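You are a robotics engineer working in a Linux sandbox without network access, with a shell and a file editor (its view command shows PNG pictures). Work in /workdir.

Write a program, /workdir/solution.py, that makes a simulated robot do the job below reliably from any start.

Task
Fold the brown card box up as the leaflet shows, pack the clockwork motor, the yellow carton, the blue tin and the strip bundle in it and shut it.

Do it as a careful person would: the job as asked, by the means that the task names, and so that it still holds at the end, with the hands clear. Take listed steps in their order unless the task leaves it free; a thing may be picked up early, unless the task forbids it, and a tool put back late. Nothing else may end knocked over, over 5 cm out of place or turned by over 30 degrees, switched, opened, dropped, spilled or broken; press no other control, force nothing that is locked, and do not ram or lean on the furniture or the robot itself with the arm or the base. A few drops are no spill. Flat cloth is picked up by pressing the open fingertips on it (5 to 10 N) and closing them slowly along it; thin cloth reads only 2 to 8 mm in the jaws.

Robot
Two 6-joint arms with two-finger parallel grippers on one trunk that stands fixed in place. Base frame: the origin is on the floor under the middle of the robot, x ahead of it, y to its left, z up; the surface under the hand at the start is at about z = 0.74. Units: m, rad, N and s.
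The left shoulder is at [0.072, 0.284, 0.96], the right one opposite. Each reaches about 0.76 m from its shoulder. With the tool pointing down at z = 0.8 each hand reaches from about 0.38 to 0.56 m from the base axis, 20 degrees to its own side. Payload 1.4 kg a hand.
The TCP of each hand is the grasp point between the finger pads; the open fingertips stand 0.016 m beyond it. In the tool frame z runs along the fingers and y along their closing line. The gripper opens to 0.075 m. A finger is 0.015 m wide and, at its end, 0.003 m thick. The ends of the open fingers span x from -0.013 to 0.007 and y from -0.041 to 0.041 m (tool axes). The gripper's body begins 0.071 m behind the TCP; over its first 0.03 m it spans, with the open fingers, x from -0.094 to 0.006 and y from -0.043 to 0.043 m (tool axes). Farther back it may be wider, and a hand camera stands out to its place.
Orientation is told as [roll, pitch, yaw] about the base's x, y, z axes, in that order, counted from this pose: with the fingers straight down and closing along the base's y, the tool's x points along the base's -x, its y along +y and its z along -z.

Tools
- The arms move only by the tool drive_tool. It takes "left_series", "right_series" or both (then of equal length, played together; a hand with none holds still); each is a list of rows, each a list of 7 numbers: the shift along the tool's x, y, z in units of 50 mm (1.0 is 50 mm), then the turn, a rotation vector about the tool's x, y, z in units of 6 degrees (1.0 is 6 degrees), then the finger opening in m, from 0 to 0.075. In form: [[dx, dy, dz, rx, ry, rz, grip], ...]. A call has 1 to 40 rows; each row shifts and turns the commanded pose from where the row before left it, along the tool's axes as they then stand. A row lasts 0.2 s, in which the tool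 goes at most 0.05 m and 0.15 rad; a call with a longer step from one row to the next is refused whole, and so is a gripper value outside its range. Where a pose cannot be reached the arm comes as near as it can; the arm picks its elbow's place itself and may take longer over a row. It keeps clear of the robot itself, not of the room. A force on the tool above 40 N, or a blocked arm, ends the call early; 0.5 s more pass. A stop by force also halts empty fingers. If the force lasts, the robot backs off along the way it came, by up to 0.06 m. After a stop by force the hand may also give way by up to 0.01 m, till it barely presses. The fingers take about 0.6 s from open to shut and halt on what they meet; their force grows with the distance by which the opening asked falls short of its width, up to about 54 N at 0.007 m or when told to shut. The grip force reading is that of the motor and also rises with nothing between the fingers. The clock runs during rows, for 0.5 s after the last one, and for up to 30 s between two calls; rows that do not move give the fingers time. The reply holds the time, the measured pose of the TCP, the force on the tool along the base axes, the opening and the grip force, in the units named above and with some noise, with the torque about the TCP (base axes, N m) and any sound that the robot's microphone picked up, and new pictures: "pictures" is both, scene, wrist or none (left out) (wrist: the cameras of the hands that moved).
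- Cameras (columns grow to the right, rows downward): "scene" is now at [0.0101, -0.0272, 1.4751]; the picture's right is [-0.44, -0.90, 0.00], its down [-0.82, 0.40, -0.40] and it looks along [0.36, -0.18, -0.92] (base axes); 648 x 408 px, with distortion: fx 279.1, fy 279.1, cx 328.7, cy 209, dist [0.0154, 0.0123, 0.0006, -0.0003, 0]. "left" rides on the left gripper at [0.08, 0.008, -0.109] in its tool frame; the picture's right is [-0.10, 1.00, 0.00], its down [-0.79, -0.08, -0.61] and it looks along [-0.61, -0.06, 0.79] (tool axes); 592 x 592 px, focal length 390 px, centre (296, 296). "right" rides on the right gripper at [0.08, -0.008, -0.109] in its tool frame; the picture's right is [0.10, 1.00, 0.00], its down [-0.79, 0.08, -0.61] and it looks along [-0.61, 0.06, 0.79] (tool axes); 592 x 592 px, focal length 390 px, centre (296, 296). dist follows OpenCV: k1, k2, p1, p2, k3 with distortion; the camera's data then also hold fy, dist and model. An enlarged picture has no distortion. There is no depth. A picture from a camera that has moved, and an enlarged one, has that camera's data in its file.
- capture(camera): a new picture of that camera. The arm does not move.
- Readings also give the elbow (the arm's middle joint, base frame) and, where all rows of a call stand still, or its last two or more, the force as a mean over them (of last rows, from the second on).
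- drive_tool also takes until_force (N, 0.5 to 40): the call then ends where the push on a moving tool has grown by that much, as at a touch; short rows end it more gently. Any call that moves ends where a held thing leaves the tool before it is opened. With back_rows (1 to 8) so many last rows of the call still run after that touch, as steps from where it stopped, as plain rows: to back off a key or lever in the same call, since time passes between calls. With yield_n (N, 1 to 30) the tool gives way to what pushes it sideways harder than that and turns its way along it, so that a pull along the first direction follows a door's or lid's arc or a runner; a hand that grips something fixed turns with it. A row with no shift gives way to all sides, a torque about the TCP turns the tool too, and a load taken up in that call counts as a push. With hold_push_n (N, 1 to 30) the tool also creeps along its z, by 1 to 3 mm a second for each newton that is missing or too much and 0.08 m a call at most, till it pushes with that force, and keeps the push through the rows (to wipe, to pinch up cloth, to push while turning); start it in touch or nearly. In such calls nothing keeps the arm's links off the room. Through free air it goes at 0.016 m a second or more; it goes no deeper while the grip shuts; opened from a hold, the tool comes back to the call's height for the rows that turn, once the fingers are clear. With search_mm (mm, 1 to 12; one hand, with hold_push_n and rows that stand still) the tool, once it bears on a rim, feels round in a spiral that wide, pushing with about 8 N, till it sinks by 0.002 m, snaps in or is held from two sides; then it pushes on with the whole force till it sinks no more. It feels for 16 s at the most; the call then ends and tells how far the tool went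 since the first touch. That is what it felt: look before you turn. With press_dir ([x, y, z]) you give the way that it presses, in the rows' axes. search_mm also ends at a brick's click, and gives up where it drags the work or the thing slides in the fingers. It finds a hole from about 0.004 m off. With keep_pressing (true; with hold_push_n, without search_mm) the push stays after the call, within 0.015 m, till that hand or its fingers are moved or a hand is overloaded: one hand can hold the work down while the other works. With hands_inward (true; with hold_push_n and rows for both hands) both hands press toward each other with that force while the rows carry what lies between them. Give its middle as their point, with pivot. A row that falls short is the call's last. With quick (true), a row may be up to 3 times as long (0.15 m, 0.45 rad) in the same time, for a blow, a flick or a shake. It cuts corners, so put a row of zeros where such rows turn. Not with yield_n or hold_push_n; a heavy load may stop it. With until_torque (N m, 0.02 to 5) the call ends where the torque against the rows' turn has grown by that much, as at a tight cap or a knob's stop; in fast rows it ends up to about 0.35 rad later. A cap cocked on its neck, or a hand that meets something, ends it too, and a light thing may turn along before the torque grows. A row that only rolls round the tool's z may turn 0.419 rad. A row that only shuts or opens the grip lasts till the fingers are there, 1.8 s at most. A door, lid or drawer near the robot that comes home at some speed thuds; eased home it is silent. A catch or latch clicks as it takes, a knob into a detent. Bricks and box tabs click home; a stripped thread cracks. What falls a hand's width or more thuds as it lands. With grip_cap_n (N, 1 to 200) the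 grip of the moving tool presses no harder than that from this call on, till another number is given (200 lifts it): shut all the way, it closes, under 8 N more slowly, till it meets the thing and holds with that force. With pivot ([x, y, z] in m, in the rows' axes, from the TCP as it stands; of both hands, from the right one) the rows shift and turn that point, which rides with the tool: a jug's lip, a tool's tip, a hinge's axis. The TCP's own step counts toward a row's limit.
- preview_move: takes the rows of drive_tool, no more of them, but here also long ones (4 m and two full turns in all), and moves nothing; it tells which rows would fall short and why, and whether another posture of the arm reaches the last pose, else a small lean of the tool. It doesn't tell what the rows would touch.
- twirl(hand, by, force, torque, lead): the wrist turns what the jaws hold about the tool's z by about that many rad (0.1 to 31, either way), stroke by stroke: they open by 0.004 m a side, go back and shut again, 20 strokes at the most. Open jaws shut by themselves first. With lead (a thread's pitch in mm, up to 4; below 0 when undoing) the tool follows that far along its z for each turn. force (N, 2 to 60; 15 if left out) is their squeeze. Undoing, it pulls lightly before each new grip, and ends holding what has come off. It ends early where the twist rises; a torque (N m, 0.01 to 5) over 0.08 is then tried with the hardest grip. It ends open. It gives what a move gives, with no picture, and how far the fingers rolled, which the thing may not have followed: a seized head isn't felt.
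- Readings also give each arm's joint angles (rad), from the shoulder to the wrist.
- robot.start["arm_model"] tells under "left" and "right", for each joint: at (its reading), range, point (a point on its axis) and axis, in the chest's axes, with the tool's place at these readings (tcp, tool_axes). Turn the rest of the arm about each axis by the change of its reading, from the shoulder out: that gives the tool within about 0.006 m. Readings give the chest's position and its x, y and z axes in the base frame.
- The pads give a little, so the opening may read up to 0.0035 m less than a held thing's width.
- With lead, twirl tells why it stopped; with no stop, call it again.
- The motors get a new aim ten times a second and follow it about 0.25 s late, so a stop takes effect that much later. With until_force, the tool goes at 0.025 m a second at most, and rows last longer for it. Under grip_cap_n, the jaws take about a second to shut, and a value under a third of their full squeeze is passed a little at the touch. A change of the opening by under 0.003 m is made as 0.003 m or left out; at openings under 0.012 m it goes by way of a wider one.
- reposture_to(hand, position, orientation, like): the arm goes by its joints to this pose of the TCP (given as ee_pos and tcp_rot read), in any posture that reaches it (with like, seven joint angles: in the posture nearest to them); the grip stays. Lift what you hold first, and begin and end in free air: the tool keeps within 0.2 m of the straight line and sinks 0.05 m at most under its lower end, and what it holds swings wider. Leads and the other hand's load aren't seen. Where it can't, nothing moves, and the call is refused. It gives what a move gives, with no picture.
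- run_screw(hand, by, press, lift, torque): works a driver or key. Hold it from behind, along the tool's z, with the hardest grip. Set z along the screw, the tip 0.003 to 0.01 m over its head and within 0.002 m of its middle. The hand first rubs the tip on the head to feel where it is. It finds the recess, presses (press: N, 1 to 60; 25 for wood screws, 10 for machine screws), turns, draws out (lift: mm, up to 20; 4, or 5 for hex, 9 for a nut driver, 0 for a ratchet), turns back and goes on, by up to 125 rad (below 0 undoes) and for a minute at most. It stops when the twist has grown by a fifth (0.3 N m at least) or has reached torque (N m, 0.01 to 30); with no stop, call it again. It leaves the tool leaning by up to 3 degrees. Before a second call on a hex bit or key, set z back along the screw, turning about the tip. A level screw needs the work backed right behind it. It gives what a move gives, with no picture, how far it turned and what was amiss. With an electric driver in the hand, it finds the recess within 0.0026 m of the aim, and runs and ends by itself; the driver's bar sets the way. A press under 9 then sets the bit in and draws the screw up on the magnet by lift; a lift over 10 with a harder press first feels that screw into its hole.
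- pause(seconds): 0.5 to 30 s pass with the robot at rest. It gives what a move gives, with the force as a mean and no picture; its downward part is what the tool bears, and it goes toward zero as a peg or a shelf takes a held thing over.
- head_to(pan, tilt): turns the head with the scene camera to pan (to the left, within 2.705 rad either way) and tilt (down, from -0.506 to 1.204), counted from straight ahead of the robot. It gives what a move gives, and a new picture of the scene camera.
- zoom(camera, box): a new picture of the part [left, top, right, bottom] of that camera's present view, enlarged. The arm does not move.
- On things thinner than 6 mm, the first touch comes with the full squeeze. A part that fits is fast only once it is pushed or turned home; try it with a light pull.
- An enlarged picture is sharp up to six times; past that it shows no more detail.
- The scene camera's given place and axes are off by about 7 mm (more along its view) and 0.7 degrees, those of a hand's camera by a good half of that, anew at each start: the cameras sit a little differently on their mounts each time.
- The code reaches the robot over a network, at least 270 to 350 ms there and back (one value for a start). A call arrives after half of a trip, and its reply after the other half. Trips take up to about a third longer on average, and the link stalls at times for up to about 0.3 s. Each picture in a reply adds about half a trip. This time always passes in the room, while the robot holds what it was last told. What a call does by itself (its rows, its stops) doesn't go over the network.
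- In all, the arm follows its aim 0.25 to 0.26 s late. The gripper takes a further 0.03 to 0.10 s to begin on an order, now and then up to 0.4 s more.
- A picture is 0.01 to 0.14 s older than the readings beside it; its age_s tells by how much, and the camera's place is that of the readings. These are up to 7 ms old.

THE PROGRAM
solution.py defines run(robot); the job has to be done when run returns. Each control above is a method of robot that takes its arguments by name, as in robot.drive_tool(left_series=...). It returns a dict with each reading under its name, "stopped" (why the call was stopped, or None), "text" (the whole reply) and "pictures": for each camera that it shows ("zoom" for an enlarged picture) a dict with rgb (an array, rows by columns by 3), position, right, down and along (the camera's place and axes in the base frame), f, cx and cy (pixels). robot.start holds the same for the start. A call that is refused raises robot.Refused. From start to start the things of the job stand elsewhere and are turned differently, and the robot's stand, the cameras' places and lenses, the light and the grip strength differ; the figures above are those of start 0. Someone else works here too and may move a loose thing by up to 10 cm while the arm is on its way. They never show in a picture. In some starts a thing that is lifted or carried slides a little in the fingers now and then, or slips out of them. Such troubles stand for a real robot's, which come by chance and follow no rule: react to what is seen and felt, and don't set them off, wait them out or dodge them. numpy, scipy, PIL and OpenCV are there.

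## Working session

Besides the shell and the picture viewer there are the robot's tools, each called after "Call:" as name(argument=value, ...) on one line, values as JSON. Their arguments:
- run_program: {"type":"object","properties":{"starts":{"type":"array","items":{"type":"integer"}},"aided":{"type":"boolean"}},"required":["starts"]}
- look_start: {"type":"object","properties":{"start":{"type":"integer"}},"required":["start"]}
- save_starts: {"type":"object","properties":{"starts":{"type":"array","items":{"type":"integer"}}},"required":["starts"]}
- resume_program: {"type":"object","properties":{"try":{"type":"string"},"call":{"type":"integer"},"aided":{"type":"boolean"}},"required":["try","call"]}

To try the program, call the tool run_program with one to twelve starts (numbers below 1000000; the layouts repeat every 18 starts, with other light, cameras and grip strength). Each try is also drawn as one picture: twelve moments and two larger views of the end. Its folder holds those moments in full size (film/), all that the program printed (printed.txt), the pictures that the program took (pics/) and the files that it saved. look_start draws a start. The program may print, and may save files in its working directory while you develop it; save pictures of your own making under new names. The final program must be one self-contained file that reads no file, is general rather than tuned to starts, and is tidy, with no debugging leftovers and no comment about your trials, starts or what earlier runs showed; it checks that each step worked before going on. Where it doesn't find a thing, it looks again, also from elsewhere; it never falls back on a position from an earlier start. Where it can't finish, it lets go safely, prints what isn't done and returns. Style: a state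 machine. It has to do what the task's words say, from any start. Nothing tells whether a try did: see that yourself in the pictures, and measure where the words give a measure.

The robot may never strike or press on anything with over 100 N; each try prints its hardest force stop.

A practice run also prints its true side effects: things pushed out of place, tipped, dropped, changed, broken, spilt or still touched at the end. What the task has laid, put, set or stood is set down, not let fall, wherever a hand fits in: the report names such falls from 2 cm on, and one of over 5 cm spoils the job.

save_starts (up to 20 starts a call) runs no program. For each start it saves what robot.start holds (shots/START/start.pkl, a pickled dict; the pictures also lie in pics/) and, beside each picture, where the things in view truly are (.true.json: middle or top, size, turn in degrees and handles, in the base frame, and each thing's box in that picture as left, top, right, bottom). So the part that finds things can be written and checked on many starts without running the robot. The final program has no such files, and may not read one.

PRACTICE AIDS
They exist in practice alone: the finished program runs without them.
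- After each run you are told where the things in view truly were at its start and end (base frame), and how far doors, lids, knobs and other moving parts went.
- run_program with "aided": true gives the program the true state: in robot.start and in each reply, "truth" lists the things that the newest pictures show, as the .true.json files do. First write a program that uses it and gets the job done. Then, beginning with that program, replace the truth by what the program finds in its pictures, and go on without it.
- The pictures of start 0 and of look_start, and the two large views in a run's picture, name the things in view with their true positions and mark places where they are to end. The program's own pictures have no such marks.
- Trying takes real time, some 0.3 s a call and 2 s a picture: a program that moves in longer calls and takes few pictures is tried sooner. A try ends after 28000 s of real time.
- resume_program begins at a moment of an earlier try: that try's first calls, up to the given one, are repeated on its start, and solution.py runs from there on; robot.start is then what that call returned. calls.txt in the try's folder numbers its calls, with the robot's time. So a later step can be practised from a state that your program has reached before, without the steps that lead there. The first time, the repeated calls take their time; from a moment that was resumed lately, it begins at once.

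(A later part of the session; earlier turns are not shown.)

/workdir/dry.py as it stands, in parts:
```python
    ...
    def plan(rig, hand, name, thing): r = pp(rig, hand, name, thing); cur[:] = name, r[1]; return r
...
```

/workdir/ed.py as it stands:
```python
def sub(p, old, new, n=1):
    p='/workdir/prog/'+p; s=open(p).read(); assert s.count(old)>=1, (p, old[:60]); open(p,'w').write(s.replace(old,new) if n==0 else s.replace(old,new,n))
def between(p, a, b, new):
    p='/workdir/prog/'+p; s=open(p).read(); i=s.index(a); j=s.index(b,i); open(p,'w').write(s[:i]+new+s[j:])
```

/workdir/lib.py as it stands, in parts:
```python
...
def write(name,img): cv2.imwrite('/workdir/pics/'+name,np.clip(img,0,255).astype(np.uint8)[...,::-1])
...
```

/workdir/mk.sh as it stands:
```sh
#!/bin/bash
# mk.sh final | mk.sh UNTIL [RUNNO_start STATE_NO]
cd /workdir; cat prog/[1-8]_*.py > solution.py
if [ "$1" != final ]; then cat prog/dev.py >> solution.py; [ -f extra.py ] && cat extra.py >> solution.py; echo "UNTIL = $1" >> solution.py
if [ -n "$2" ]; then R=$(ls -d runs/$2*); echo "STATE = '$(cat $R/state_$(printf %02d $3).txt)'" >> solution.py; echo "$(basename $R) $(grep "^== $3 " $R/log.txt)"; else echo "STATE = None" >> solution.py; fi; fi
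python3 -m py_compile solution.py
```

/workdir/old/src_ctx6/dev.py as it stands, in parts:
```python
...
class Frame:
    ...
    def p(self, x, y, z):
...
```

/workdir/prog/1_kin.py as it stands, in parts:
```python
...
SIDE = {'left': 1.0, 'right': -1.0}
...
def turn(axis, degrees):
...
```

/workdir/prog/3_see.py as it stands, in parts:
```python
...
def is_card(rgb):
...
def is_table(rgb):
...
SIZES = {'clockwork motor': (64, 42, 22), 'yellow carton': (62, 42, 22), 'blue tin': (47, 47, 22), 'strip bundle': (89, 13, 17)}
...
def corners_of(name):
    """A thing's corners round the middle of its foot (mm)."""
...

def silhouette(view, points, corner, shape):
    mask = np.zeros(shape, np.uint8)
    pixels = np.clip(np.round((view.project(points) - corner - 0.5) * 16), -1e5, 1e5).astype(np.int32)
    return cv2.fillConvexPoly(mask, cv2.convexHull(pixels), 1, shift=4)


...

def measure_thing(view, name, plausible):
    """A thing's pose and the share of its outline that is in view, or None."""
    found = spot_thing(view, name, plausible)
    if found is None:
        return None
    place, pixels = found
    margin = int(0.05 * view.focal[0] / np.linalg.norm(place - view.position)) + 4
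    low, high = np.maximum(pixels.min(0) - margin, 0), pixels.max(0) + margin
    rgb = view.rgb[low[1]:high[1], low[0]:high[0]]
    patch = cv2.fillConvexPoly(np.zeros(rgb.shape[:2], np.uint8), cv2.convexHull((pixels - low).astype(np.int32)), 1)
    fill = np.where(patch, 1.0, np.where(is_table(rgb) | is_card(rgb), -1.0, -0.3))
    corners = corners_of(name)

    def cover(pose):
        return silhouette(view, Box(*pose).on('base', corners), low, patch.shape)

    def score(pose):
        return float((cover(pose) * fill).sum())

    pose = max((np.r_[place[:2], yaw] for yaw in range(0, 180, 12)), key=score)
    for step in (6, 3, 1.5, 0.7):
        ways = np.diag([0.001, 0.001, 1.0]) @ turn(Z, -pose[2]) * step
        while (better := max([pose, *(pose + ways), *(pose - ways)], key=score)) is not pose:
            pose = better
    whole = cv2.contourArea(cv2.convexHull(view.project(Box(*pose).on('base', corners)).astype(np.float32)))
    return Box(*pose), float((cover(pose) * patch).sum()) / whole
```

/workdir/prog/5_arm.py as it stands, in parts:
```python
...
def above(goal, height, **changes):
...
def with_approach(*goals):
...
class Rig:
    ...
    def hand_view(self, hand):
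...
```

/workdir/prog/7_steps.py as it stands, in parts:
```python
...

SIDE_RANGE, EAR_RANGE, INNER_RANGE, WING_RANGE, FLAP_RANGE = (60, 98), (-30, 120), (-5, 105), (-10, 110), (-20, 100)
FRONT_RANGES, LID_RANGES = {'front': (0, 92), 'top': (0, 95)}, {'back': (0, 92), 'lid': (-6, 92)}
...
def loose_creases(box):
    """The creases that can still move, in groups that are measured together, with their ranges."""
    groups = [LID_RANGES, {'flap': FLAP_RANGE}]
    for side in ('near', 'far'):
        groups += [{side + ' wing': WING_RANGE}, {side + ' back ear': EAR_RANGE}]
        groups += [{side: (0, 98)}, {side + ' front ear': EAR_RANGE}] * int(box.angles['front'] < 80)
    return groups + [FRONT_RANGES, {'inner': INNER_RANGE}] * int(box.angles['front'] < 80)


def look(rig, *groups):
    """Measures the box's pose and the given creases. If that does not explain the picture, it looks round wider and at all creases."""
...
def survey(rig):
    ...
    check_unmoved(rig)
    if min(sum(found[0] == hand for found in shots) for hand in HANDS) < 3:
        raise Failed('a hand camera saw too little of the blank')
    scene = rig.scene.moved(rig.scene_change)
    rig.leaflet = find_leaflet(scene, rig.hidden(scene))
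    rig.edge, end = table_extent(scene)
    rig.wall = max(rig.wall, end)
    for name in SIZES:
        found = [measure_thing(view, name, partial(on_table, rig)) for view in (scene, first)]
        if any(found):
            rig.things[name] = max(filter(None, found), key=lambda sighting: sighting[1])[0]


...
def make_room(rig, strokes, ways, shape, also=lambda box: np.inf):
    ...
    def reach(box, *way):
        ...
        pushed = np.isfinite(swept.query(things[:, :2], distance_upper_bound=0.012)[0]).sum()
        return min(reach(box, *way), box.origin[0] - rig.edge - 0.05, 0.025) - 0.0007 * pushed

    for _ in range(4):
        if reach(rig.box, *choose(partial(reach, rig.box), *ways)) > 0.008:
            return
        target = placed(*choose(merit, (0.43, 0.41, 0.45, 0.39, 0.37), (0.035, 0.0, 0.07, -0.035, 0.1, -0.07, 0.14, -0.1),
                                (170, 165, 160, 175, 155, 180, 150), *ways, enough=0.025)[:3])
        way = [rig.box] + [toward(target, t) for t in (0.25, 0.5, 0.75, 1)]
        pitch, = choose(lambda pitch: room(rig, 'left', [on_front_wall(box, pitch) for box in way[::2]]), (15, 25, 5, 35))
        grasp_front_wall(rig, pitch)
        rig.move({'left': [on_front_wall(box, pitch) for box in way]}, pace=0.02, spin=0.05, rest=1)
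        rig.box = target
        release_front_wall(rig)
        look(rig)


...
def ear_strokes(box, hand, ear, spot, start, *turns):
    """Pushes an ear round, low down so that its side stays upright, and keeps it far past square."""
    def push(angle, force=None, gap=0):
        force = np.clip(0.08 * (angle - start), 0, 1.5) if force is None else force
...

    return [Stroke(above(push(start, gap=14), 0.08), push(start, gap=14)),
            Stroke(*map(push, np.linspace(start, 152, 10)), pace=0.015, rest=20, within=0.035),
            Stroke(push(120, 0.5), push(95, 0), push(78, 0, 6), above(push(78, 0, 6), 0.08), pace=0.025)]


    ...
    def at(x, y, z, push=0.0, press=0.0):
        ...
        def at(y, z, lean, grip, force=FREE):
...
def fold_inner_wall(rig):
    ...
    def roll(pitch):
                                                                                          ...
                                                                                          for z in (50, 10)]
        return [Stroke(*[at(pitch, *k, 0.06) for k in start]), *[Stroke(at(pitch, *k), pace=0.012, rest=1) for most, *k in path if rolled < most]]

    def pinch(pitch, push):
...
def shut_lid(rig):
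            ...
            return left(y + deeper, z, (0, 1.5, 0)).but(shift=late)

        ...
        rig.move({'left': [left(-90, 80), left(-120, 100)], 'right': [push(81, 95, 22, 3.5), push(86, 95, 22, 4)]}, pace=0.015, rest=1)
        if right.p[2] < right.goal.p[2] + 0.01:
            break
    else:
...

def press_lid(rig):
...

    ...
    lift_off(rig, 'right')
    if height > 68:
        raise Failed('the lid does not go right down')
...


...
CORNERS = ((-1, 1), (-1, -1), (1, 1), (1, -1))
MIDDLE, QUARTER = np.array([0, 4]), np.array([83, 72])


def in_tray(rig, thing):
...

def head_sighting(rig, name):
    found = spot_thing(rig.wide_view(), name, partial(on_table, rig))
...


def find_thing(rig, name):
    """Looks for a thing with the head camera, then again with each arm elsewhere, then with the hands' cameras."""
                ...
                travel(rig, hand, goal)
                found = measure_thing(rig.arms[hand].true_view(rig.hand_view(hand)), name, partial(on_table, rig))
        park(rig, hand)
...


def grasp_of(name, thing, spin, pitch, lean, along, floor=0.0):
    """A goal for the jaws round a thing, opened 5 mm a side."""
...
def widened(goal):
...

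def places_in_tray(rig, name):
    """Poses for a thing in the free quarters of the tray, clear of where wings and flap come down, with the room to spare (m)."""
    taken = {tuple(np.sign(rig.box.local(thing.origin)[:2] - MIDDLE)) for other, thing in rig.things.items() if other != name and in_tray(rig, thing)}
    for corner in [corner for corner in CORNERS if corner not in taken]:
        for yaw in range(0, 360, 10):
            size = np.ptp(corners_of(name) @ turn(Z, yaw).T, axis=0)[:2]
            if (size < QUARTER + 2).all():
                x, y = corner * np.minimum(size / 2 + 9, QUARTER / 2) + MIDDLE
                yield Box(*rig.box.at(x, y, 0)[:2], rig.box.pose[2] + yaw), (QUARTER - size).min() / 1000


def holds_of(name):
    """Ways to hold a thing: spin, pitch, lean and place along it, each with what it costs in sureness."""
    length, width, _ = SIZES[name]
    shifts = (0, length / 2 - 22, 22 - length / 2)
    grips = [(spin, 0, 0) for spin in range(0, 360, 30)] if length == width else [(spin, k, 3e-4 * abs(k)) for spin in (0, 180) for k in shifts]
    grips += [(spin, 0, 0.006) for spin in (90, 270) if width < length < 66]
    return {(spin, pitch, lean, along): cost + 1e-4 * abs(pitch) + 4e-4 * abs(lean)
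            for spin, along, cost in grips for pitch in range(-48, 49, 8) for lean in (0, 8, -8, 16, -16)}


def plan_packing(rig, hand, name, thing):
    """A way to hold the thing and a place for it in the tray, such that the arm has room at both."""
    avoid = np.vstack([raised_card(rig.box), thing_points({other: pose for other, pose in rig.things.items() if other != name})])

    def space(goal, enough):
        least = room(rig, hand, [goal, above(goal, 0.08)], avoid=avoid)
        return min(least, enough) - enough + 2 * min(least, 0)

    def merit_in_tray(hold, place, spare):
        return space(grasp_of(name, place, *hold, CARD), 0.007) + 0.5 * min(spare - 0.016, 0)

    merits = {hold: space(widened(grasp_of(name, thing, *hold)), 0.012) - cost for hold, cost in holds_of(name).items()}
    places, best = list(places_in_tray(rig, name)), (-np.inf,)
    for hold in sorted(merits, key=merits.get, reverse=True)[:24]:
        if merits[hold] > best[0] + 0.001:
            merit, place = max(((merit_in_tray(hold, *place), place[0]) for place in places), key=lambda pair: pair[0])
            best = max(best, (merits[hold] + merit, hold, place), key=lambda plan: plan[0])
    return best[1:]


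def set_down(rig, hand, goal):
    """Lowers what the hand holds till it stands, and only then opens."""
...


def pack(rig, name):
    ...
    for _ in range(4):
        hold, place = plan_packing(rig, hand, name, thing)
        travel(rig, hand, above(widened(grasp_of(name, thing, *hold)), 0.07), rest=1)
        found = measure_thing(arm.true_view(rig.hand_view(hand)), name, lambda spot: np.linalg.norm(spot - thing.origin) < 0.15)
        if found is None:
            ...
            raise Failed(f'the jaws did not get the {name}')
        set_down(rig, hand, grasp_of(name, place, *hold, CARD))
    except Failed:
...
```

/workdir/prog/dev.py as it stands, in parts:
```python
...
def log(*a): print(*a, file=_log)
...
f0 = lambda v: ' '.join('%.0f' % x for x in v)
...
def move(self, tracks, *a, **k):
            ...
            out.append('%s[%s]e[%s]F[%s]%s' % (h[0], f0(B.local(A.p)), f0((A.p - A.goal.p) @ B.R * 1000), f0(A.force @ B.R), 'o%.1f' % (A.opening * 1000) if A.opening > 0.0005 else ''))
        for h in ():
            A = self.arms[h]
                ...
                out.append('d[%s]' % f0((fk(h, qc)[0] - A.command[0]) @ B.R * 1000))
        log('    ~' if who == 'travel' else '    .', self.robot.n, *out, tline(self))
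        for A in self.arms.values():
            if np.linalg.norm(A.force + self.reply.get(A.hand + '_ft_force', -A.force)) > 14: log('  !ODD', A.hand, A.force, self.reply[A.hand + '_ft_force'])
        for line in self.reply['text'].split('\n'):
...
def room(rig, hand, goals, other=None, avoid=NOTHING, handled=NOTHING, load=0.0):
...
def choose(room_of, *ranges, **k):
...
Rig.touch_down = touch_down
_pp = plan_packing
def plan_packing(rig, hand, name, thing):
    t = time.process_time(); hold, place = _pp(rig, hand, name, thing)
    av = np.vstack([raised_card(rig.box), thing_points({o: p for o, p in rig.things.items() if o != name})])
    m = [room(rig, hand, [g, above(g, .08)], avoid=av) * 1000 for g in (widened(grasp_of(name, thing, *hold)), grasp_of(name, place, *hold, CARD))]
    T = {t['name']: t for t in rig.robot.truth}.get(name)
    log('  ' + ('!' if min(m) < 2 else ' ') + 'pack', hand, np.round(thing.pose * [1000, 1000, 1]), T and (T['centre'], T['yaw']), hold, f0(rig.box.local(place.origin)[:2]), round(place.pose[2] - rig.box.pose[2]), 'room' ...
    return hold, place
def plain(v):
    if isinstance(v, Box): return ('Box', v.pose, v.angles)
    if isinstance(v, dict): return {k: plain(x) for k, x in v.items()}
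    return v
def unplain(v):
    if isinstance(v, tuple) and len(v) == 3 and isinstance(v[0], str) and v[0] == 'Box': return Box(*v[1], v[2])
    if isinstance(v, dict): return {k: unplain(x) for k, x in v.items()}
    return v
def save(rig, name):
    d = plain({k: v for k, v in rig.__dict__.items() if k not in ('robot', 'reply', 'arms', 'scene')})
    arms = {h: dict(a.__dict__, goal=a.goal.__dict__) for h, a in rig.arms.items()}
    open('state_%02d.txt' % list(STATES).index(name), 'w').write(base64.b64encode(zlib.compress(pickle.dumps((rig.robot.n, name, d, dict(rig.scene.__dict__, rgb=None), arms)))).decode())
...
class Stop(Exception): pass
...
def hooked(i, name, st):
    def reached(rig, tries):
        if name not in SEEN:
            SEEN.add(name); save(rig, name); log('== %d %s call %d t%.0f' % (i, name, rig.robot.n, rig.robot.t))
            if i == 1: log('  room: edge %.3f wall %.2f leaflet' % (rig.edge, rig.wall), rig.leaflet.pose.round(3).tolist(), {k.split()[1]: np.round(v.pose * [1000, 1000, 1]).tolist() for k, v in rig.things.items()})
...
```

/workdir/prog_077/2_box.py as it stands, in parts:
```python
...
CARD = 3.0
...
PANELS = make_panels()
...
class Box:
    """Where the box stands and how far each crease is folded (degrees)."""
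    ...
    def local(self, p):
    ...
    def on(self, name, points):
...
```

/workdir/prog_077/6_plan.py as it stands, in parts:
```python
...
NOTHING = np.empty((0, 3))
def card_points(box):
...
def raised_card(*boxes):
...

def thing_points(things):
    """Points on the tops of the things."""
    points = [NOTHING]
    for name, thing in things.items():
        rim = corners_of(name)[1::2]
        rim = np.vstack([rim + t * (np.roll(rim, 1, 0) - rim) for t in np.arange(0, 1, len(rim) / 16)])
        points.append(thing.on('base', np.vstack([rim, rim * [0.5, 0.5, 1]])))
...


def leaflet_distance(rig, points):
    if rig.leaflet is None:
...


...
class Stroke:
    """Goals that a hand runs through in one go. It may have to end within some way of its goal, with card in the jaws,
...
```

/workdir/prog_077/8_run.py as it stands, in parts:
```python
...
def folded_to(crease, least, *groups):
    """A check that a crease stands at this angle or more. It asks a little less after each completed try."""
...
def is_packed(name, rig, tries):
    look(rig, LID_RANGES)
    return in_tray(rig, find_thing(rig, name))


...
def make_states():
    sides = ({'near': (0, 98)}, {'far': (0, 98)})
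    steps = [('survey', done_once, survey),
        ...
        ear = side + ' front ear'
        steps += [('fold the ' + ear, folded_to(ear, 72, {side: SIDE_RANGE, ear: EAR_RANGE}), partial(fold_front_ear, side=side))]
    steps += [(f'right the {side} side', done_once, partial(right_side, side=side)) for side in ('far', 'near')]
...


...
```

```bash
cd /workdir && cat > /tmp/e.py <<'EOF'
from ed import *
# sides cannot rest past upright
sub('7_steps.py', '= (60, 98), (-30, 120)', '= (60, 89), (-30, 120)')
sub('7_steps.py', '[{side: (0, 98)}, ', '[{side: (0, 89)}, ')
sub('8_run.py', "({'near': (0, 98)}, {'far': (0, 98)})", "({'near': (0, 89)}, {'far': (0, 89)})")
sub('8_run.py', 'folded_to(ear, 72, ', 'folded_to(ear, 79, ')
sub('7_steps.py', 'pace=0.015, rest=20, within=0.035),', 'pace=0.015, rest=20, within=0.035, skims=True),')
sub('7_steps.py', '''        return [Stroke(*[at(pitch, *k, 0.06) for k in start]), *[Stroke(at(pitch, *k), pace=0.012, rest=1) for most, *k in path if rolled < most]]''',
 '''        return [Stroke(*[at(pitch, *k, 0.06) for k in start]),
                *[Stroke(at(pitch, *k), pace=0.012, rest=1, within=0.024) for most, *k in path if rolled < most]]''')
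# things
sub('3_see.py', '''def silhouette(view, points, corner, shape):''', '''def rim_of(name):
    """Points round the edge of a thing's top (mm)."""
    top = corners_of(name)[1::2]
    return np.vstack([top + t * (np.roll(top, 1, 0) - top) for t in np.arange(0, 1, len(top) / 32)])


def silhouette(view, points, corner, shape):''')
sub('3_see.py', '''def measure_thing(view, name, plausible):
    """A thing's pose and the share of its outline that is in view, or None."""''', '''def measure_thing(view, name, plausible, box):
    """A thing's pose and the share of its outline that is in view, or None. The box's near side may hide a part of it."""''')
sub('3_see.py', '''    fill = np.where(patch, 1.0, np.where(is_table(rgb) | is_card(rgb), -1.0, -0.3))''', '''    screened = silhouette(view, box.on('near', PANELS['near'][3] @ np.eye(2, 3)), low, patch.shape)
    fill = np.where(patch, 1.0, np.where(screened, 0.0, np.where(is_table(rgb) | is_card(rgb), -1.0, -0.3)))''')
between('6_plan.py', 'def thing_points(things):', 'def leaflet_distance', '''def thing_points(things):
    """Points on the tops of the things."""
    return np.vstack([NOTHING] + [thing.on('base', rim_of(name) * (k, k, 1)) for name, thing in things.items() for k in (1, 0.5)])


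''')
sub('7_steps.py', 'measure_thing(view, name, partial(on_table, rig))', 'measure_thing(view, name, partial(on_table, rig), rig.box)', 0)
sub('7_steps.py', 'rig.hand_view(hand)), name, partial(on_table, rig))', 'rig.hand_view(hand)), name, partial(on_table, rig), rig.box)')
sub('7_steps.py', '''MIDDLE, QUARTER = np.array([0, 4]), np.array([83, 72])
''', '''MIDDLE = np.array([0, 4])
SPOTS = np.mgrid[18:56:3, 18:56:3].reshape(2, -1).T
''')
sub('7_steps.py', '''def head_sighting(rig, name):''', '''def tray_room(rims):
    """The room (mm) that outlines in the tray leave to its walls and to where the wings and the flap come down."""
    x, y = rims[..., 0], rims[..., 1]
    return np.min([np.interp(y, (-62, -48, 44, 62), (86, 80, 80, 86)) - np.abs(x), y + 68, 76 - y], 0).min(-1)


def head_sighting(rig, name):''')
between('7_steps.py', 'def places_in_tray(rig, name):', 'def set_down(', '''def places_in_tray(rig, name):
    """Poses for a thing in the free quarters of the tray, with the room to spare (m). Only the last thing may overstep its quarter."""
    packed = {other: thing for other, thing in rig.things.items() if other != name and in_tray(rig, thing)}
    taken = [tuple(np.sign(rig.box.local(thing.origin)[:2] - MIDDLE)) for thing in packed.values()]
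    others = cKDTree(rig.box.local(thing_points(packed))[:, :2])
    for corner in [corner for corner in CORNERS if corner not in taken]:
        spots = MIDDLE + corner * SPOTS
        for yaw in range(0, 360, 10):
            rims = spots[:, None] + (rim_of(name) @ turn(Z, yaw).T)[:, :2]
            spare = np.minimum(tray_room(rims), others.query(rims)[0].min(1) - 8).clip(max=10)
            if len(packed) < len(SIZES) - 1:
                spare = np.minimum(spare, ((rims - MIDDLE) * corner).min((1, 2)) + 1)
            best = (spare - 0.01 * SPOTS.sum(1)).argmax()
            yield Box(*rig.box.at(*spots[best], 0)[:2], rig.box.pose[2] + yaw), spare[best] / 1000


def resting_place(rig, hand, name, hold, things):
    """A bare spot of the table in easy reach."""
    avoid = np.vstack([things, card_points(rig.box)])

    def space(x, y, yaw):
        goal = widened(grasp_of(name, Box(x, y, yaw), *hold))
        return min(room(rig, hand, with_approach(goal), avoid=avoid, load=0.065), x - rig.edge - 0.05, rig.wall - 0.07 - y)

    return Box(*choose(space, (0.38, 0.33, 0.43, 0.28, 0.48), SIDE[hand] * np.array([0.4, 0.34, 0.46, 0.28, 0.52, 0.22]), range(0, 360, 45)))


def holds_of(name):
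    """Ways to hold a thing: spin, pitch, lean and place along it, each with what it costs in sureness."""
    length, width, _ = SIZES[name]
    shifts = (0, length / 2 - 22, 22 - length / 2)
    grips = [(spin, 0, 0) for spin in range(0, 360, 30)] if length == width else [(spin, k, 3e-4 * abs(k)) for spin in (0, 180) for k in shifts]
    grips += [(spin, 0, 0.004) for spin in (90, 270) if width < length < 66]
    return {(spin, pitch, lean, along): cost + 1e-4 * abs(pitch) + 4e-4 * abs(lean)
            for spin, along, cost in grips for pitch in range(-48, 49, 8) for lean in (0, 8, -8) + (16, -16) * (width < 20)}


def plan_packing(rig, hand, name, thing):
    """A way to hold the thing and a goal that sets it down, such that the arm has room at both. If no hold suits both
    the thing's place and the tray, the goal is on the table, where the thing can be taken anew."""
    things = thing_points({other: pose for other, pose in rig.things.items() if other != name})
    avoid, places = np.vstack([raised_card(rig.box), things]), list(places_in_tray(rig, name))

    def space(goal, enough):
        least = room(rig, hand, [goal, above(goal, 0.08)], avoid=avoid)
        return min(least, enough) - enough + 2 * min(least, 0)

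    def best_in_tray(hold):
        goals = [(grasp_of(name, place, *hold, CARD), spare) for place, spare in places]
        return max(((space(goal, 0.007) + spare - 0.01, goal) for goal, spare in goals), key=lambda plan: plan[0])

    merits = {hold: space(widened(grasp_of(name, thing, *hold)), 0.012) - cost for hold, cost in holds_of(name).items()}
    holds = sorted(merits, key=merits.get, reverse=True)[:24]
    least = max(best_in_tray((spin, 0, 0, 0))[0] for spin in (0, 180)) - 0.007
    best = merits[holds[0]] + least - 0.003, holds[0], None
    for hold in holds:
        if merits[hold] > best[0] + 0.001:
            merit, goal = best_in_tray(hold)
            if merit > least and merits[hold] + merit > best[0]:
                best = merits[hold] + merit, hold, goal
    _, hold, goal = best
    return hold, goal or grasp_of(name, resting_place(rig, hand, name, hold, things), *hold)


''')
sub('7_steps.py', '''        hold, place = plan_packing(rig, hand, name, thing)''', '''        hold, put = plan_packing(rig, hand, name, thing)''')
sub('7_steps.py', '''lambda spot: np.linalg.norm(spot - thing.origin) < 0.15)''', '''lambda spot: np.linalg.norm(spot - thing.origin) < 0.15, rig.box)''')
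sub('7_steps.py', '''set_down(rig, hand, grasp_of(name, place, *hold, CARD))''', '''set_down(rig, hand, put)''')
sub('8_run.py', '''    look(rig, LID_RANGES)
    return in_tray(rig, find_thing(rig, name))''', '''    """A thing is packed when it lies in the tray and out of the way of wings and flap."""
    look(rig, LID_RANGES)
    thing = find_thing(rig, name)
    return in_tray(rig, thing) and tray_room(rig.box.local(thing.on('base', rim_of(name)))) > -4 * max(tries, 1)''')
sub('7_steps.py', 'if right.p[2] < right.goal.p[2] + 0.01:', 'if box.local(right.p)[2] < 67:')
sub('7_steps.py', 'if height > 68:', 'if height > 65:')
between('dev.py', '_pp = plan_packing', 'def plain(v):', '''_pp = plan_packing
def true_thing(rig, name):
    T = {t['name']: t for t in rig.robot.truth}.get(name)
    return T and Box(*T['centre'][:2], T['yaw'])
def plan_packing(rig, hand, name, thing):
    t = time.process_time(); hold, put = _pp(rig, hand, name, thing)
    av = np.vstack([raised_card(rig.box), thing_points({o: p for o, p in rig.things.items() if o != name})])
    m = [room(rig, hand, [g, above(g, .08)], avoid=av) * 1000 for g in (widened(grasp_of(name, thing, *hold)), put)]
    g = grasp_of(name, Box(0, 0, 0), *hold); M = put.R @ g.R.T; place = Box(*(put.p - M @ g.p)[:2], np.degrees(np.arctan2(M[1, 0], M[0, 0])))
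    log('  ' + ('!' if min(m) < 2 or not in_tray(rig, place) else ' ') + 'pack', hand, np.round(thing.pose * [1000, 1000, 1]), hold, 'to', f0(rig.box.local(place.origin)[:2]), round(place.pose[2] - rig.box.pose[2]) % 180,
        'spare %.0f' % tray_room(rig.box.local(place.on('base', rim_of(name)))), 'room', f0(m), '%.1fs' % (time.process_time() - t))
    return hold, put
_mt = measure_thing; RIG = []
def measure_thing(view, name, plausible, box):
    r = _mt(view, name, plausible, box); T = RIG and true_thing(RIG[0], name)
    if r: log('    seen', 'head' if view.position[2] > 1.3 else 'hand', name.split()[1], f0(box.local(r[0].origin)[:2]), round(r[0].pose[2] - box.pose[2]) % 180, 's%.2f' % r[1],
              *(['err', f0((r[0].origin - T.origin)[:2] * 1000), round((r[0].pose[2] - T.pose[2] + 90) % 180 - 90)] if T else []))
    return r
''')
sub('dev.py', '''    def reached(rig, tries):
''', '''    def reached(rig, tries):
        RIG[:] = [rig]
''')
sub('dev.py', '''            if np.linalg.norm(A.force + self''', '''            if np.linalg.norm(self.reply.get(A.hand + '_ft_force', 0)) > 29: log('  ft', A.hand, self.reply[A.hand + '_ft_force'])
            if np.linalg.norm(A.force + self''')
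between('dev.py', '        for h in ():', "        log('    ~' if", '')
EOF
PYTHONPATH=. python3 /tmp/e.py; ./mk.sh 99; cat dry.py; cat dry.sh
```

```text
"""kinematic dry run of the whole program on saved layouts: dry.py LAYOUT..."""
import os, sys, pickle, json, numpy as np
SRC = open('/workdir/solution.py').read()
def one(s):
    os.makedirs(f'/tmp/dry{s}', exist_ok=True); os.chdir(f'/tmp/dry{s}'); G = {}; exec(SRC, G); Box = G['Box']; log = G['log']
    st = pickle.load(open(f'/workdir/shots/{s}/start.pkl', 'rb')); T = {}
    for cam in ('left', 'right', 'scene'):
        d = json.load(open(f'/workdir/shots/{s}/pics/000_{cam}.true.json')); T |= {t['name']: t for t in (d if isinstance(d, list) else d.get('things', d.get('truth', [])))}
    class Robot:
        start = st; n = 0; t = 0; truth = []
        class Refused(Exception): pass
        def __getattr__(self, name):
            def f(**k):
                self.n += 1; self.t += 0.9 + 0.2 * max([len(v) for kk, v in k.items() if 'series' in kk] or [0])
                r = {'stopped': None, 'text': '', 't': 0, 'pictures': {}}
                for h, a in rig.arms.items():
                    p, R = G['fk'](h, G['ik'](h, np.maximum(a.goal.p - 1e-4, [-9, -9, 0.741]) + a.bias, a.goal.R)[0] - a.offset + a.sag)[:2]
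                    r[h + '_ee_pos'] = p - 0.016 * R[:, 2]; r[h + '_tcp_rot'] = G['Rot'].from_matrix(R @ G['DOWN']).as_euler('xyz'); r[h + '_opening'] = max(a.goal.grip, 0.008); r[h + '_joint angles'] = [0] * 7
                rig.clicks += 1
                return r
            return f
    rig = G['Rig'](Robot()); b = T['brown card box']
    rig.leaflet = G['find_leaflet'](rig.scene, rig.hidden(rig.scene))
    if s == 11: rig.leaflet = Box(0.66, -0.08, 0)
    rig.box = Box(*b['centre'][:2], b['yaw'] % 360)
    dflt = {'clockwork motor': (.6, -.5, 0), 'blue tin': (.55, .25, 0), 'strip bundle': (.4, -.45, 0)}
    rig.things = {n: Box(*T[n]['centre'][:2], T[n]['yaw']) if n in T else Box(*dflt[n]) for n in G['SIZES']}
    G['look'] = lambda rig, *g: rig.box.angles; G['log'] = log; G['check_unmoved'] = lambda rig: None
    G['find_thing'] = lambda rig, n: rig.things[n]; G['Rig'].hand_view = lambda *a: None; G['Arm'].true_view = lambda *a: None
    G['measure_thing'] = lambda v, n, p: (rig.things[n], 1.0); G['save'] = lambda *a: None
    pp = G['plan_packing']; sd = G['set_down']; cur = []
    def plan(rig, hand, name, thing): r = pp(rig, hand, name, thing); cur[:] = name, r[1]; return r
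    def set_down(*a): sd(*a); rig.things[cur[0]] = cur[1]
    G['plan_packing'] = plan; G['set_down'] = set_down
    P = G['Rig'].plan
    def checked(self, tracks, pace, spin):
        rows = P(self, tracks, pace, spin); worst = {}
        n = len(next(iter(rows.values())))
        for k in range(0, n, 2):
            at = {h: rows[h][k] if h in rows else self.arms[h].goal for h in G['HANDS']}; C = {}
            for h, g in at.items():
                q = self.arms[h].joints_for(g); C[h] = G['capsules'](h, q, g.grip)
                if h not in rows: continue
                lies = G['capsules'](h, G['ik'](h, g.p, g.R)[0], g.grip); m, r = G['beads'](lies[2:])
                lim = np.minimum(q - G['Q_LOW'], G['Q_HIGH'] - q)
                for key, v in (('J%d' % (lim.argmin() + 1), 0.15 * lim.min()), ('reach', 0.15 * G['ik'](h, g.p, g.R)[1] + 0.001), ('body', G['body_clearance'](C[h]) + 0.004), ('leaf', (G['leaflet_distance'](self, m) - r).min()), ('wall', self.wall + .02 - (m[:, 1] + r).max())):
                    worst[h[0] + key] = min(worst.get(h[0] + key, 1), v)
            worst['gap'] = min(worst.get('gap', 1), G['clearance'](C['left'], C['right']) - 0.003)
        bad = {k: round(v * 1000) for k, v in worst.items() if v < 0}
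        if bad: log('  !!', bad, 'call', self.robot.n + 1)
        return rows
    G['Rig'].plan = checked
    for h in G['HANDS']: G['park'](rig, h)
    try: G['work'](rig, 'raise the near side')
    except Exception:
        import traceback; log('  !EXC', traceback.format_exc()[-700:])
    out = []; state = ''; poses = {}
    for l in open('log.txt'):
        if l.startswith('=='): state = l.split()[1]
        elif '!' in l[:4] and ('make_room' not in l or '[0.' in l): out.append(state + ':' + ' '.join(l.split()).replace("'", '').replace('choose ', '')[:int(os.environ.get('W', 110))])
        elif 'make_room' in l and '[0.' in l: out.append(state + 'T' + l.split('make_room')[1].strip())
    return '%d t%.0f n%d %s\n   ' % (s, rig.robot.t, rig.robot.n, poses) + '\n   '.join(out)
if __name__ == '__main__':
    from multiprocessing import Pool
    with Pool(2) as p:
        for r in p.imap(one, [int(a) for a in sys.argv[1:]] or range(18)): print(r)
#!/bin/bash
cd /workdir; OMP_NUM_THREADS=1 W=${W:-70} python3 dry.py "$@" 2>&1 | grep -v '^The box' | tr '\n' ' ' | sed -E "s/ +/ /g; s/ ([0-9]+ t[0-9]+ n)/\n\1/g; s/ [0-9.]+s//g; s/'tray': //g"; echo
```

```bash
cd /workdir && python3 - <<'EOF'
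s=open('dry.py').read()
s=s.replace("lambda v, n, p: (rig.things[n], 1.0)","lambda v, n, p, b: (rig.things[n], 1.0)")
s=s.replace("cur[:] = name, r[1]; return r","cur[:] = name, G['PLACE'][0]; return r")
open('dry.py','w').write(s)
from ed import *
sub('dev.py', "    log('  ' + ('!' if min(m) < 2 or", "    PLACE[:] = [place]\n    log('  ' + ('!' if min(m) < 2 or")
sub('dev.py', "_pp = plan_packing\n", "_pp = plan_packing; PLACE = []\n")
EOF
./mk.sh 99; time ./dry.sh; grep -h "pack [lr]" /tmp/dry*/log.txt | grep -v == | sed -E 's/ +/ /g' | awk 'NR%4==0'
```

```text
shut the lid: the flap does not go in shut the lid: the flap does not go in shut the lid: the flap does not go in shut the lid: the flap does not go in shut the lid: the flap does not go in Not done: shut the lid, press the lid home. shut the lid: the flap does not go in shut the lid: the flap does not go in shut the lid: the flap does not go in shut the lid: the flap does not go in shut the lid: the flap does not go in Not done: shut the lid, press the lid home. shut the lid: the flap does not go in shut the lid: the flap does not go in shut the lid: the flap does not go in shut the lid: the flap does not go in shut the lid: the flap does not go in Not done: shut the lid, press the lid home. shut the lid: the flap does not go in shut the lid: the flap does not go in shut the lid: the flap does not go in shut the lid: the flap does not go in shut the lid: the flap does not go in Not done: shut the lid, press the lid home. shut the lid: the flap does not go in shut the lid: the flap does not go in shut the lid: the flap does not go in shut the lid: the flap does not go in shut the lid: the flap does not go in Not done: shut the lid, press the lid home. shut the lid: the flap does not go in shut the lid: the flap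 does not go in shut the lid: the flap does not go in shut the lid: the flap does not go in shut the lid: the flap does not go in Not done: shut the lid, press the lid home. shut the lid: the flap does not go in shut the lid: the flap does not go in shut the lid: the flap does not go in shut the lid: the flap does not go in shut the lid: the flap does not go in Not done: shut the lid, press the lid home. shut the lid: the flap does not go in shut the lid: the flap does not go in shut the lid: the flap does not go in shut the lid: the flap does not go in shut the lid: the flap does not go in Not done: shut the lid, press the lid home. shut the lid: the flap does not go in shut the lid: the flap does not go in shut the lid: the flap does not go in shut the lid: the flap does not go in shut the lid: the flap does not go in Not done: shut the lid, press the lid home. shut the lid: the flap does not go in shut the lid: the flap does not go in shut the lid: the flap does not go in shut the lid: the flap does not go in shut the lid: the flap does not go in Not done: shut the lid, press the lid home. shut the lid: the flap does not go in shut the lid: the flap does not go in shut the lid: the flap does not go in shut the lid: the flap does not go in shut the lid: the flap does not go in Not done: shut the lid, press the lid home. shut the lid: the flap does not go in shut the lid: the flap does not go in shut the lid: the flap does not go in shut the lid: the flap does not go in shut the lid: the flap does not go in Not done: shut the lid, press the lid home. shut the lid: the flap does not go in shut the lid: the flap does not go in shut the lid: the flap does not go in shut the lid: the flap does not go in shut the lid: the flap does not go in Not done: shut the lid, press the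 lid home. shut the lid: the flap does not go in shut the lid: the flap does not go in shut the lid: the flap does not go in shut the lid: the flap does not go in shut the lid: the flap does not go in Not done: shut the lid, press the lid home. shut the lid: the flap does not go in shut the lid: the flap does not go in shut the lid: the flap does not go in shut the lid: the flap does not go in shut the lid: the flap does not go in Not done: shut the lid, press the lid home. shut the lid: the flap does not go in shut the lid: the flap does not go in shut the lid: the flap does not go in shut the lid: the flap does not go in shut the lid: the flap does not go in Not done: shut the lid, press the lid home. shut the lid: the flap does not go in shut the lid: the flap does not go in shut the lid: the flap does not go in shut the lid: the flap does not go in shut the lid: the flap does not go in Not done: shut the lid, press the lid home.
0 t1056 n406 {} 14T[0.37, 0.035, 175, 8, 30, 70] 6 14T[0.37, 0.035, 175, 8, 30, 70] 6 14T[0.37, 0.035, 175, 8, 30, 70] 6 14T[0.37, 0.035, 175, 8, 30, 70] 6 15T[0.37, 0.1, 155, 8, 0, 55] 25 16T[0.37, 0.035, 170, -5] 25
1 t1298 n510 {} 14T[0.43, 0.035, 170, 8, 30, 55] 25 15T[0.43, 0.035, 155, 8, 0, 55] 25 17T[0.43, 0.035, 170, 12, 0] 25 22:!FAIL shut the lid the flap does not go in 22:!FAIL shut the lid the flap does not go in 22:!FAIL shut the lid the flap does not go in 22:!FAIL shut the lid the flap does not go in 22:!FAIL shut the lid the flap does not go in
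2 t1303 n510 {} 14T[0.43, 0.035, 170, 8, 30, 55] 25 15T[0.43, 0.035, 155, 8, 0, 55] 25 17T[0.43, 0.035, 170, 12, 0] 25 22:!FAIL shut the lid the flap does not go in 22:!FAIL shut the lid the flap does not go in 22:!FAIL shut the lid the flap does not go in 22:!FAIL shut the lid the flap does not go in 22:!FAIL shut the lid the flap does not go in
3 t1291 n505 {} 8:!arrange:lavoid@3 [25] -1 15T[0.43, 0.035, 155, 8, 0, 55] 25 17T[0.43, 0.035, 170, 12, 0] 25 19:!pack left [685. 217. 146.] (180, -40, 0, 0) to 39 34 0 spare 10 room 22:!FAIL shut the lid the flap does not go in 22:!FAIL shut the lid the flap does not go in 22:!FAIL shut the lid the flap does not go in 22:!FAIL shut the lid the flap does not go in 22:!FAIL shut the lid the flap does not go in
4 t1255 n491 {} 13T[0.43, 0.14, 170, 25] 20 17T[0.43, 0.07, 165, 12, 0] 17 22:!FAIL shut the lid the flap does not go in 22:!FAIL shut the lid the flap does not go in 22:!FAIL shut the lid the flap does not go in 22:!FAIL shut the lid the flap does not go in 22:!FAIL shut the lid the flap does not go in
5 t1268 n502 {} 14T[0.43, 0.035, 170, 8, 30, 55] 25 15T[0.43, 0.035, 155, 8, 0, 55] 25 17T[0.43, 0.035, 170, 12, 0] 25 22:!FAIL shut the lid the flap does not go in 22:!FAIL shut the lid the flap does not go in 22:!FAIL shut the lid the flap does not go in 22:!FAIL shut the lid the flap does not go in 22:!FAIL shut the lid the flap does not go in
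6 t1261 n502 {} 14T[0.43, 0.035, 170, 8, 30, 55] 25 15T[0.43, 0.035, 155, 8, 0, 55] 25 17T[0.43, 0.035, 170, 12, 0] 25 22:!FAIL shut the lid the flap does not go in 22:!FAIL shut the lid the flap does not go in 22:!FAIL shut the lid the flap does not go in 22:!FAIL shut the lid the flap does not go in 22:!FAIL shut the lid the flap does not go in
7 t1266 n499 {} 14T[0.43, 0.035, 170, 8, 30, 55] 25 15T[0.43, 0.035, 155, 8, 0, 55] 25 17T[0.43, 0.035, 170, 12, 0] 25 22:!FAIL shut the lid the flap does not go in 22:!FAIL shut the lid the flap does not go in 22:!FAIL shut the lid the flap does not go in 22:!FAIL shut the lid the flap does not go in 22:!FAIL shut the lid the flap does not go in
8 t1274 n503 {} 14T[0.43, 0.035, 170, 8, 30, 55] 25 15T[0.43, 0.035, 155, 8, 0, 55] 25 17T[0.43, 0.035, 170, 12, 0] 25 22:!FAIL shut the lid the flap does not go in 22:!FAIL shut the lid the flap does not go in 22:!FAIL shut the lid the flap does not go in 22:!FAIL shut the lid the flap does not go in 22:!FAIL shut the lid the flap does not go in
9 t1270 n503 {} 14T[0.43, 0.035, 170, 8, 30, 55] 25 15T[0.43, 0.035, 155, 8, 0, 55] 25 17T[0.43, 0.035, 170, 12, 0] 25 22:!FAIL shut the lid the flap does not go in 22:!FAIL shut the lid the flap does not go in 22:!FAIL shut the lid the flap does not go in 22:!FAIL shut the lid the flap does not go in 22:!FAIL shut the lid the flap does not go in
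10 t1286 n503 {} 14T[0.43, 0.035, 170, 8, 30, 55] 25 15T[0.43, 0.035, 155, 8, 0, 55] 25 17T[0.43, 0.035, 170, 12, 0] 25 22:!FAIL shut the lid the flap does not go in 22:!FAIL shut the lid the flap does not go in 22:!FAIL shut the lid the flap does not go in 22:!FAIL shut the lid the flap does not go in 22:!FAIL shut the lid the flap does not go in
11 t1259 n501 {} 14T[0.43, 0.035, 170, 8, 30, 55] 25 15T[0.43, 0.035, 155, 8, 0, 55] 25 17T[0.43, 0.035, 170, 12, 0] 25 22:!FAIL shut the lid the flap does not go in 22:!FAIL shut the lid the flap does not go in 22:!FAIL shut the lid the flap does not go in 22:!FAIL shut the lid the flap does not go in 22:!FAIL shut the lid the flap does not go in
12 t1263 n499 {} 14T[0.43, 0.035, 170, 8, 30, 55] 25 15T[0.43, 0.035, 155, 8, 0, 55] 25 17T[0.43, 0.035, 170, 12, 0] 25 22:!FAIL shut the lid the flap does not go in 22:!FAIL shut the lid the flap does not go in 22:!FAIL shut the lid the flap does not go in 22:!FAIL shut the lid the flap does not go in 22:!FAIL shut the lid the flap does not go in
13 t1329 n526 {} 5:!arrange:lleaf@1 [38, 20, 50] -1 14T[0.43, 0.035, 170, 8, 30, 70] 12 15T[0.43, 0.035, 155, 8, 0, 55] 25 17T[0.43, 0.035, 170, 12, 0] 25 22:!FAIL shut the lid the flap does not go in 22:!FAIL shut the lid the flap does not go in 22:!FAIL shut the lid the flap does not go in 22:!FAIL shut the lid the flap does not go in 22:!FAIL shut the lid the flap does not go in
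14 t1300 n510 {} 14T[0.43, 0.035, 170, 8, 30, 55] 25 15T[0.43, 0.035, 155, 8, 0, 55] 25 17T[0.43, 0.035, 170, 12, 0] 25 22:!FAIL shut the lid the flap does not go in 22:!FAIL shut the lid the flap does not go in 22:!FAIL shut the lid the flap does not go in 22:!FAIL shut the lid the flap does not go in 22:!FAIL shut the lid the flap does not go in
15 t1261 n493 {} 15T[0.43, 0.035, 155, 8, 0, 55] 25 17T[0.41, 0.07, 170, 12, 0] 17 22:!FAIL shut the lid the flap does not go in 22:!FAIL shut the lid the flap does not go in 22:!FAIL shut the lid the flap does not go in 22:!FAIL shut the lid the flap does not go in 22:!FAIL shut the lid the flap does not go in
16 t1330 n526 {} 9:!! {lbody: -1} call 180 14T[0.43, 0.1, 170, 8, 30, 55] 24 15T[0.43, 0.035, 155, 8, 0, 55] 25 17T[0.43, 0.035, 170, 12, 0] 25 22:!FAIL shut the lid the flap does not go in 22:!FAIL shut the lid the flap does not go in 22:!FAIL shut the lid the flap does not go in 22:!FAIL shut the lid the flap does not go in 22:!FAIL shut the lid the flap does not go in
17 t1271 n502 {} 14T[0.43, 0.035, 170, 8, 30, 55] 25 15T[0.43, 0.035, 155, 8, 0, 55] 25 17T[0.43, 0.035, 170, 12, 0] 25 22:!FAIL shut the lid the flap does not go in 22:!FAIL shut the lid the flap does not go in 22:!FAIL shut the lid the flap does not go in 22:!FAIL shut the lid the flap does not go in 22:!FAIL shut the lid the flap does not go in 
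 pack right [ 391. -526. 58.] (0, 0, 0, 0) to 42 -32 140 spare 2 room 71 19 4.1s
 pack right [ 500. -328. -72.] (0, 0, 0, 0) to -42 40 140 spare 2 room 34 14 4.2s
 pack right [ 484. -512. -113.] (0, 0, 0, 0) to 30 37 40 spare 5 room 55 14 2.6s
 pack right [ 471. -432. 170.] (180, 0, 0, 0) to 30 37 40 spare 5 room 59 14 1.8s
 pack right [ 583. -527. -20.] (0, -24, 0, 0) to 27 40 140 spare 2 room 56 14 1.3s
 pack right [ 400. -450. 0.] (0, 0, 0, 0) to 30 37 40 spare 5 room 87 14 2.2s
 pack right [ 483. -524. 1.] (0, -16, 0, 0) to -36 -26 50 spare 4 room 77 19 1.4s
 pack right [ 297. -243. -63.] (0, 8, 0, 0) to 27 40 140 spare 2 room 18 9 2.7s
 pack right [ 198. -368. -123.] (180, 8, 16, -22.5) to 36 58 170 spare 1 room 10 8 1.5s
 pack right [ 245. -503. 33.] (180, -24, 0, 0) to -36 -26 50 spare 4 room 14 14 1.6s
 pack right [ 493. -555. -41.] (0, -8, 0, 0) to -39 34 140 spare 7 room 44 17 0.9s
 pack right [ 406. -441. -151.] (180, -16, 0, 0) to -36 -26 50 spare 4 room 77 19 1.9s
 pack right [ 586. -311. -15.] (0, -16, 0, 0) to 30 37 40 spare 5 room 48 11 1.4s
 pack right [ 418. -434. 124.] (180, 0, 0, 0) to 33 37 40 spare 5 room 85 17 1.9s
 pack right [ 256. -485. 65.] (0, 0, 0, 0) to 30 37 40 spare 5 room 24 14 3.4s
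 pack right [ 522. -508. 36.] (0, -8, 0, 0) to 39 -32 40 spare 2 room 36 10 2.4s
 pack right [ 287. -477. 47.] (180, 0, 0, 0) to 30 37 40 spare 5 room 21 14 3.1s
 pack right [ 323. -539. 106.] (180, 0, 0, 0) to 30 37 40 spare 5 room 91 14 2.5s
real	5m2.328s
user	9m50.587s
sys	0m1.177s
```

```bash
cd /workdir && python3 - <<'EOF'
s=open('dry.py').read()
s=s.replace("np.maximum(a.goal.p - 1e-4,","np.maximum(a.goal.p - 1e-4 + [0, 0, 0.0004 * min(a.goal.force[2], 0) * (a.goal.force[2] > -8)],")
open('dry.py','w').write(s)
from ed import *
sub('7_steps.py', "min(1) - 8)", "min(1) - 4)")
sub('7_steps.py', '''        way = [rig.box] + [toward''', '''        if (np.abs(target.pose - rig.box.pose) < (0.006, 0.01, 2)).all():
            return
        way = [rig.box] + [toward''')
EOF
./mk.sh 99
```

```text
(no output)
```

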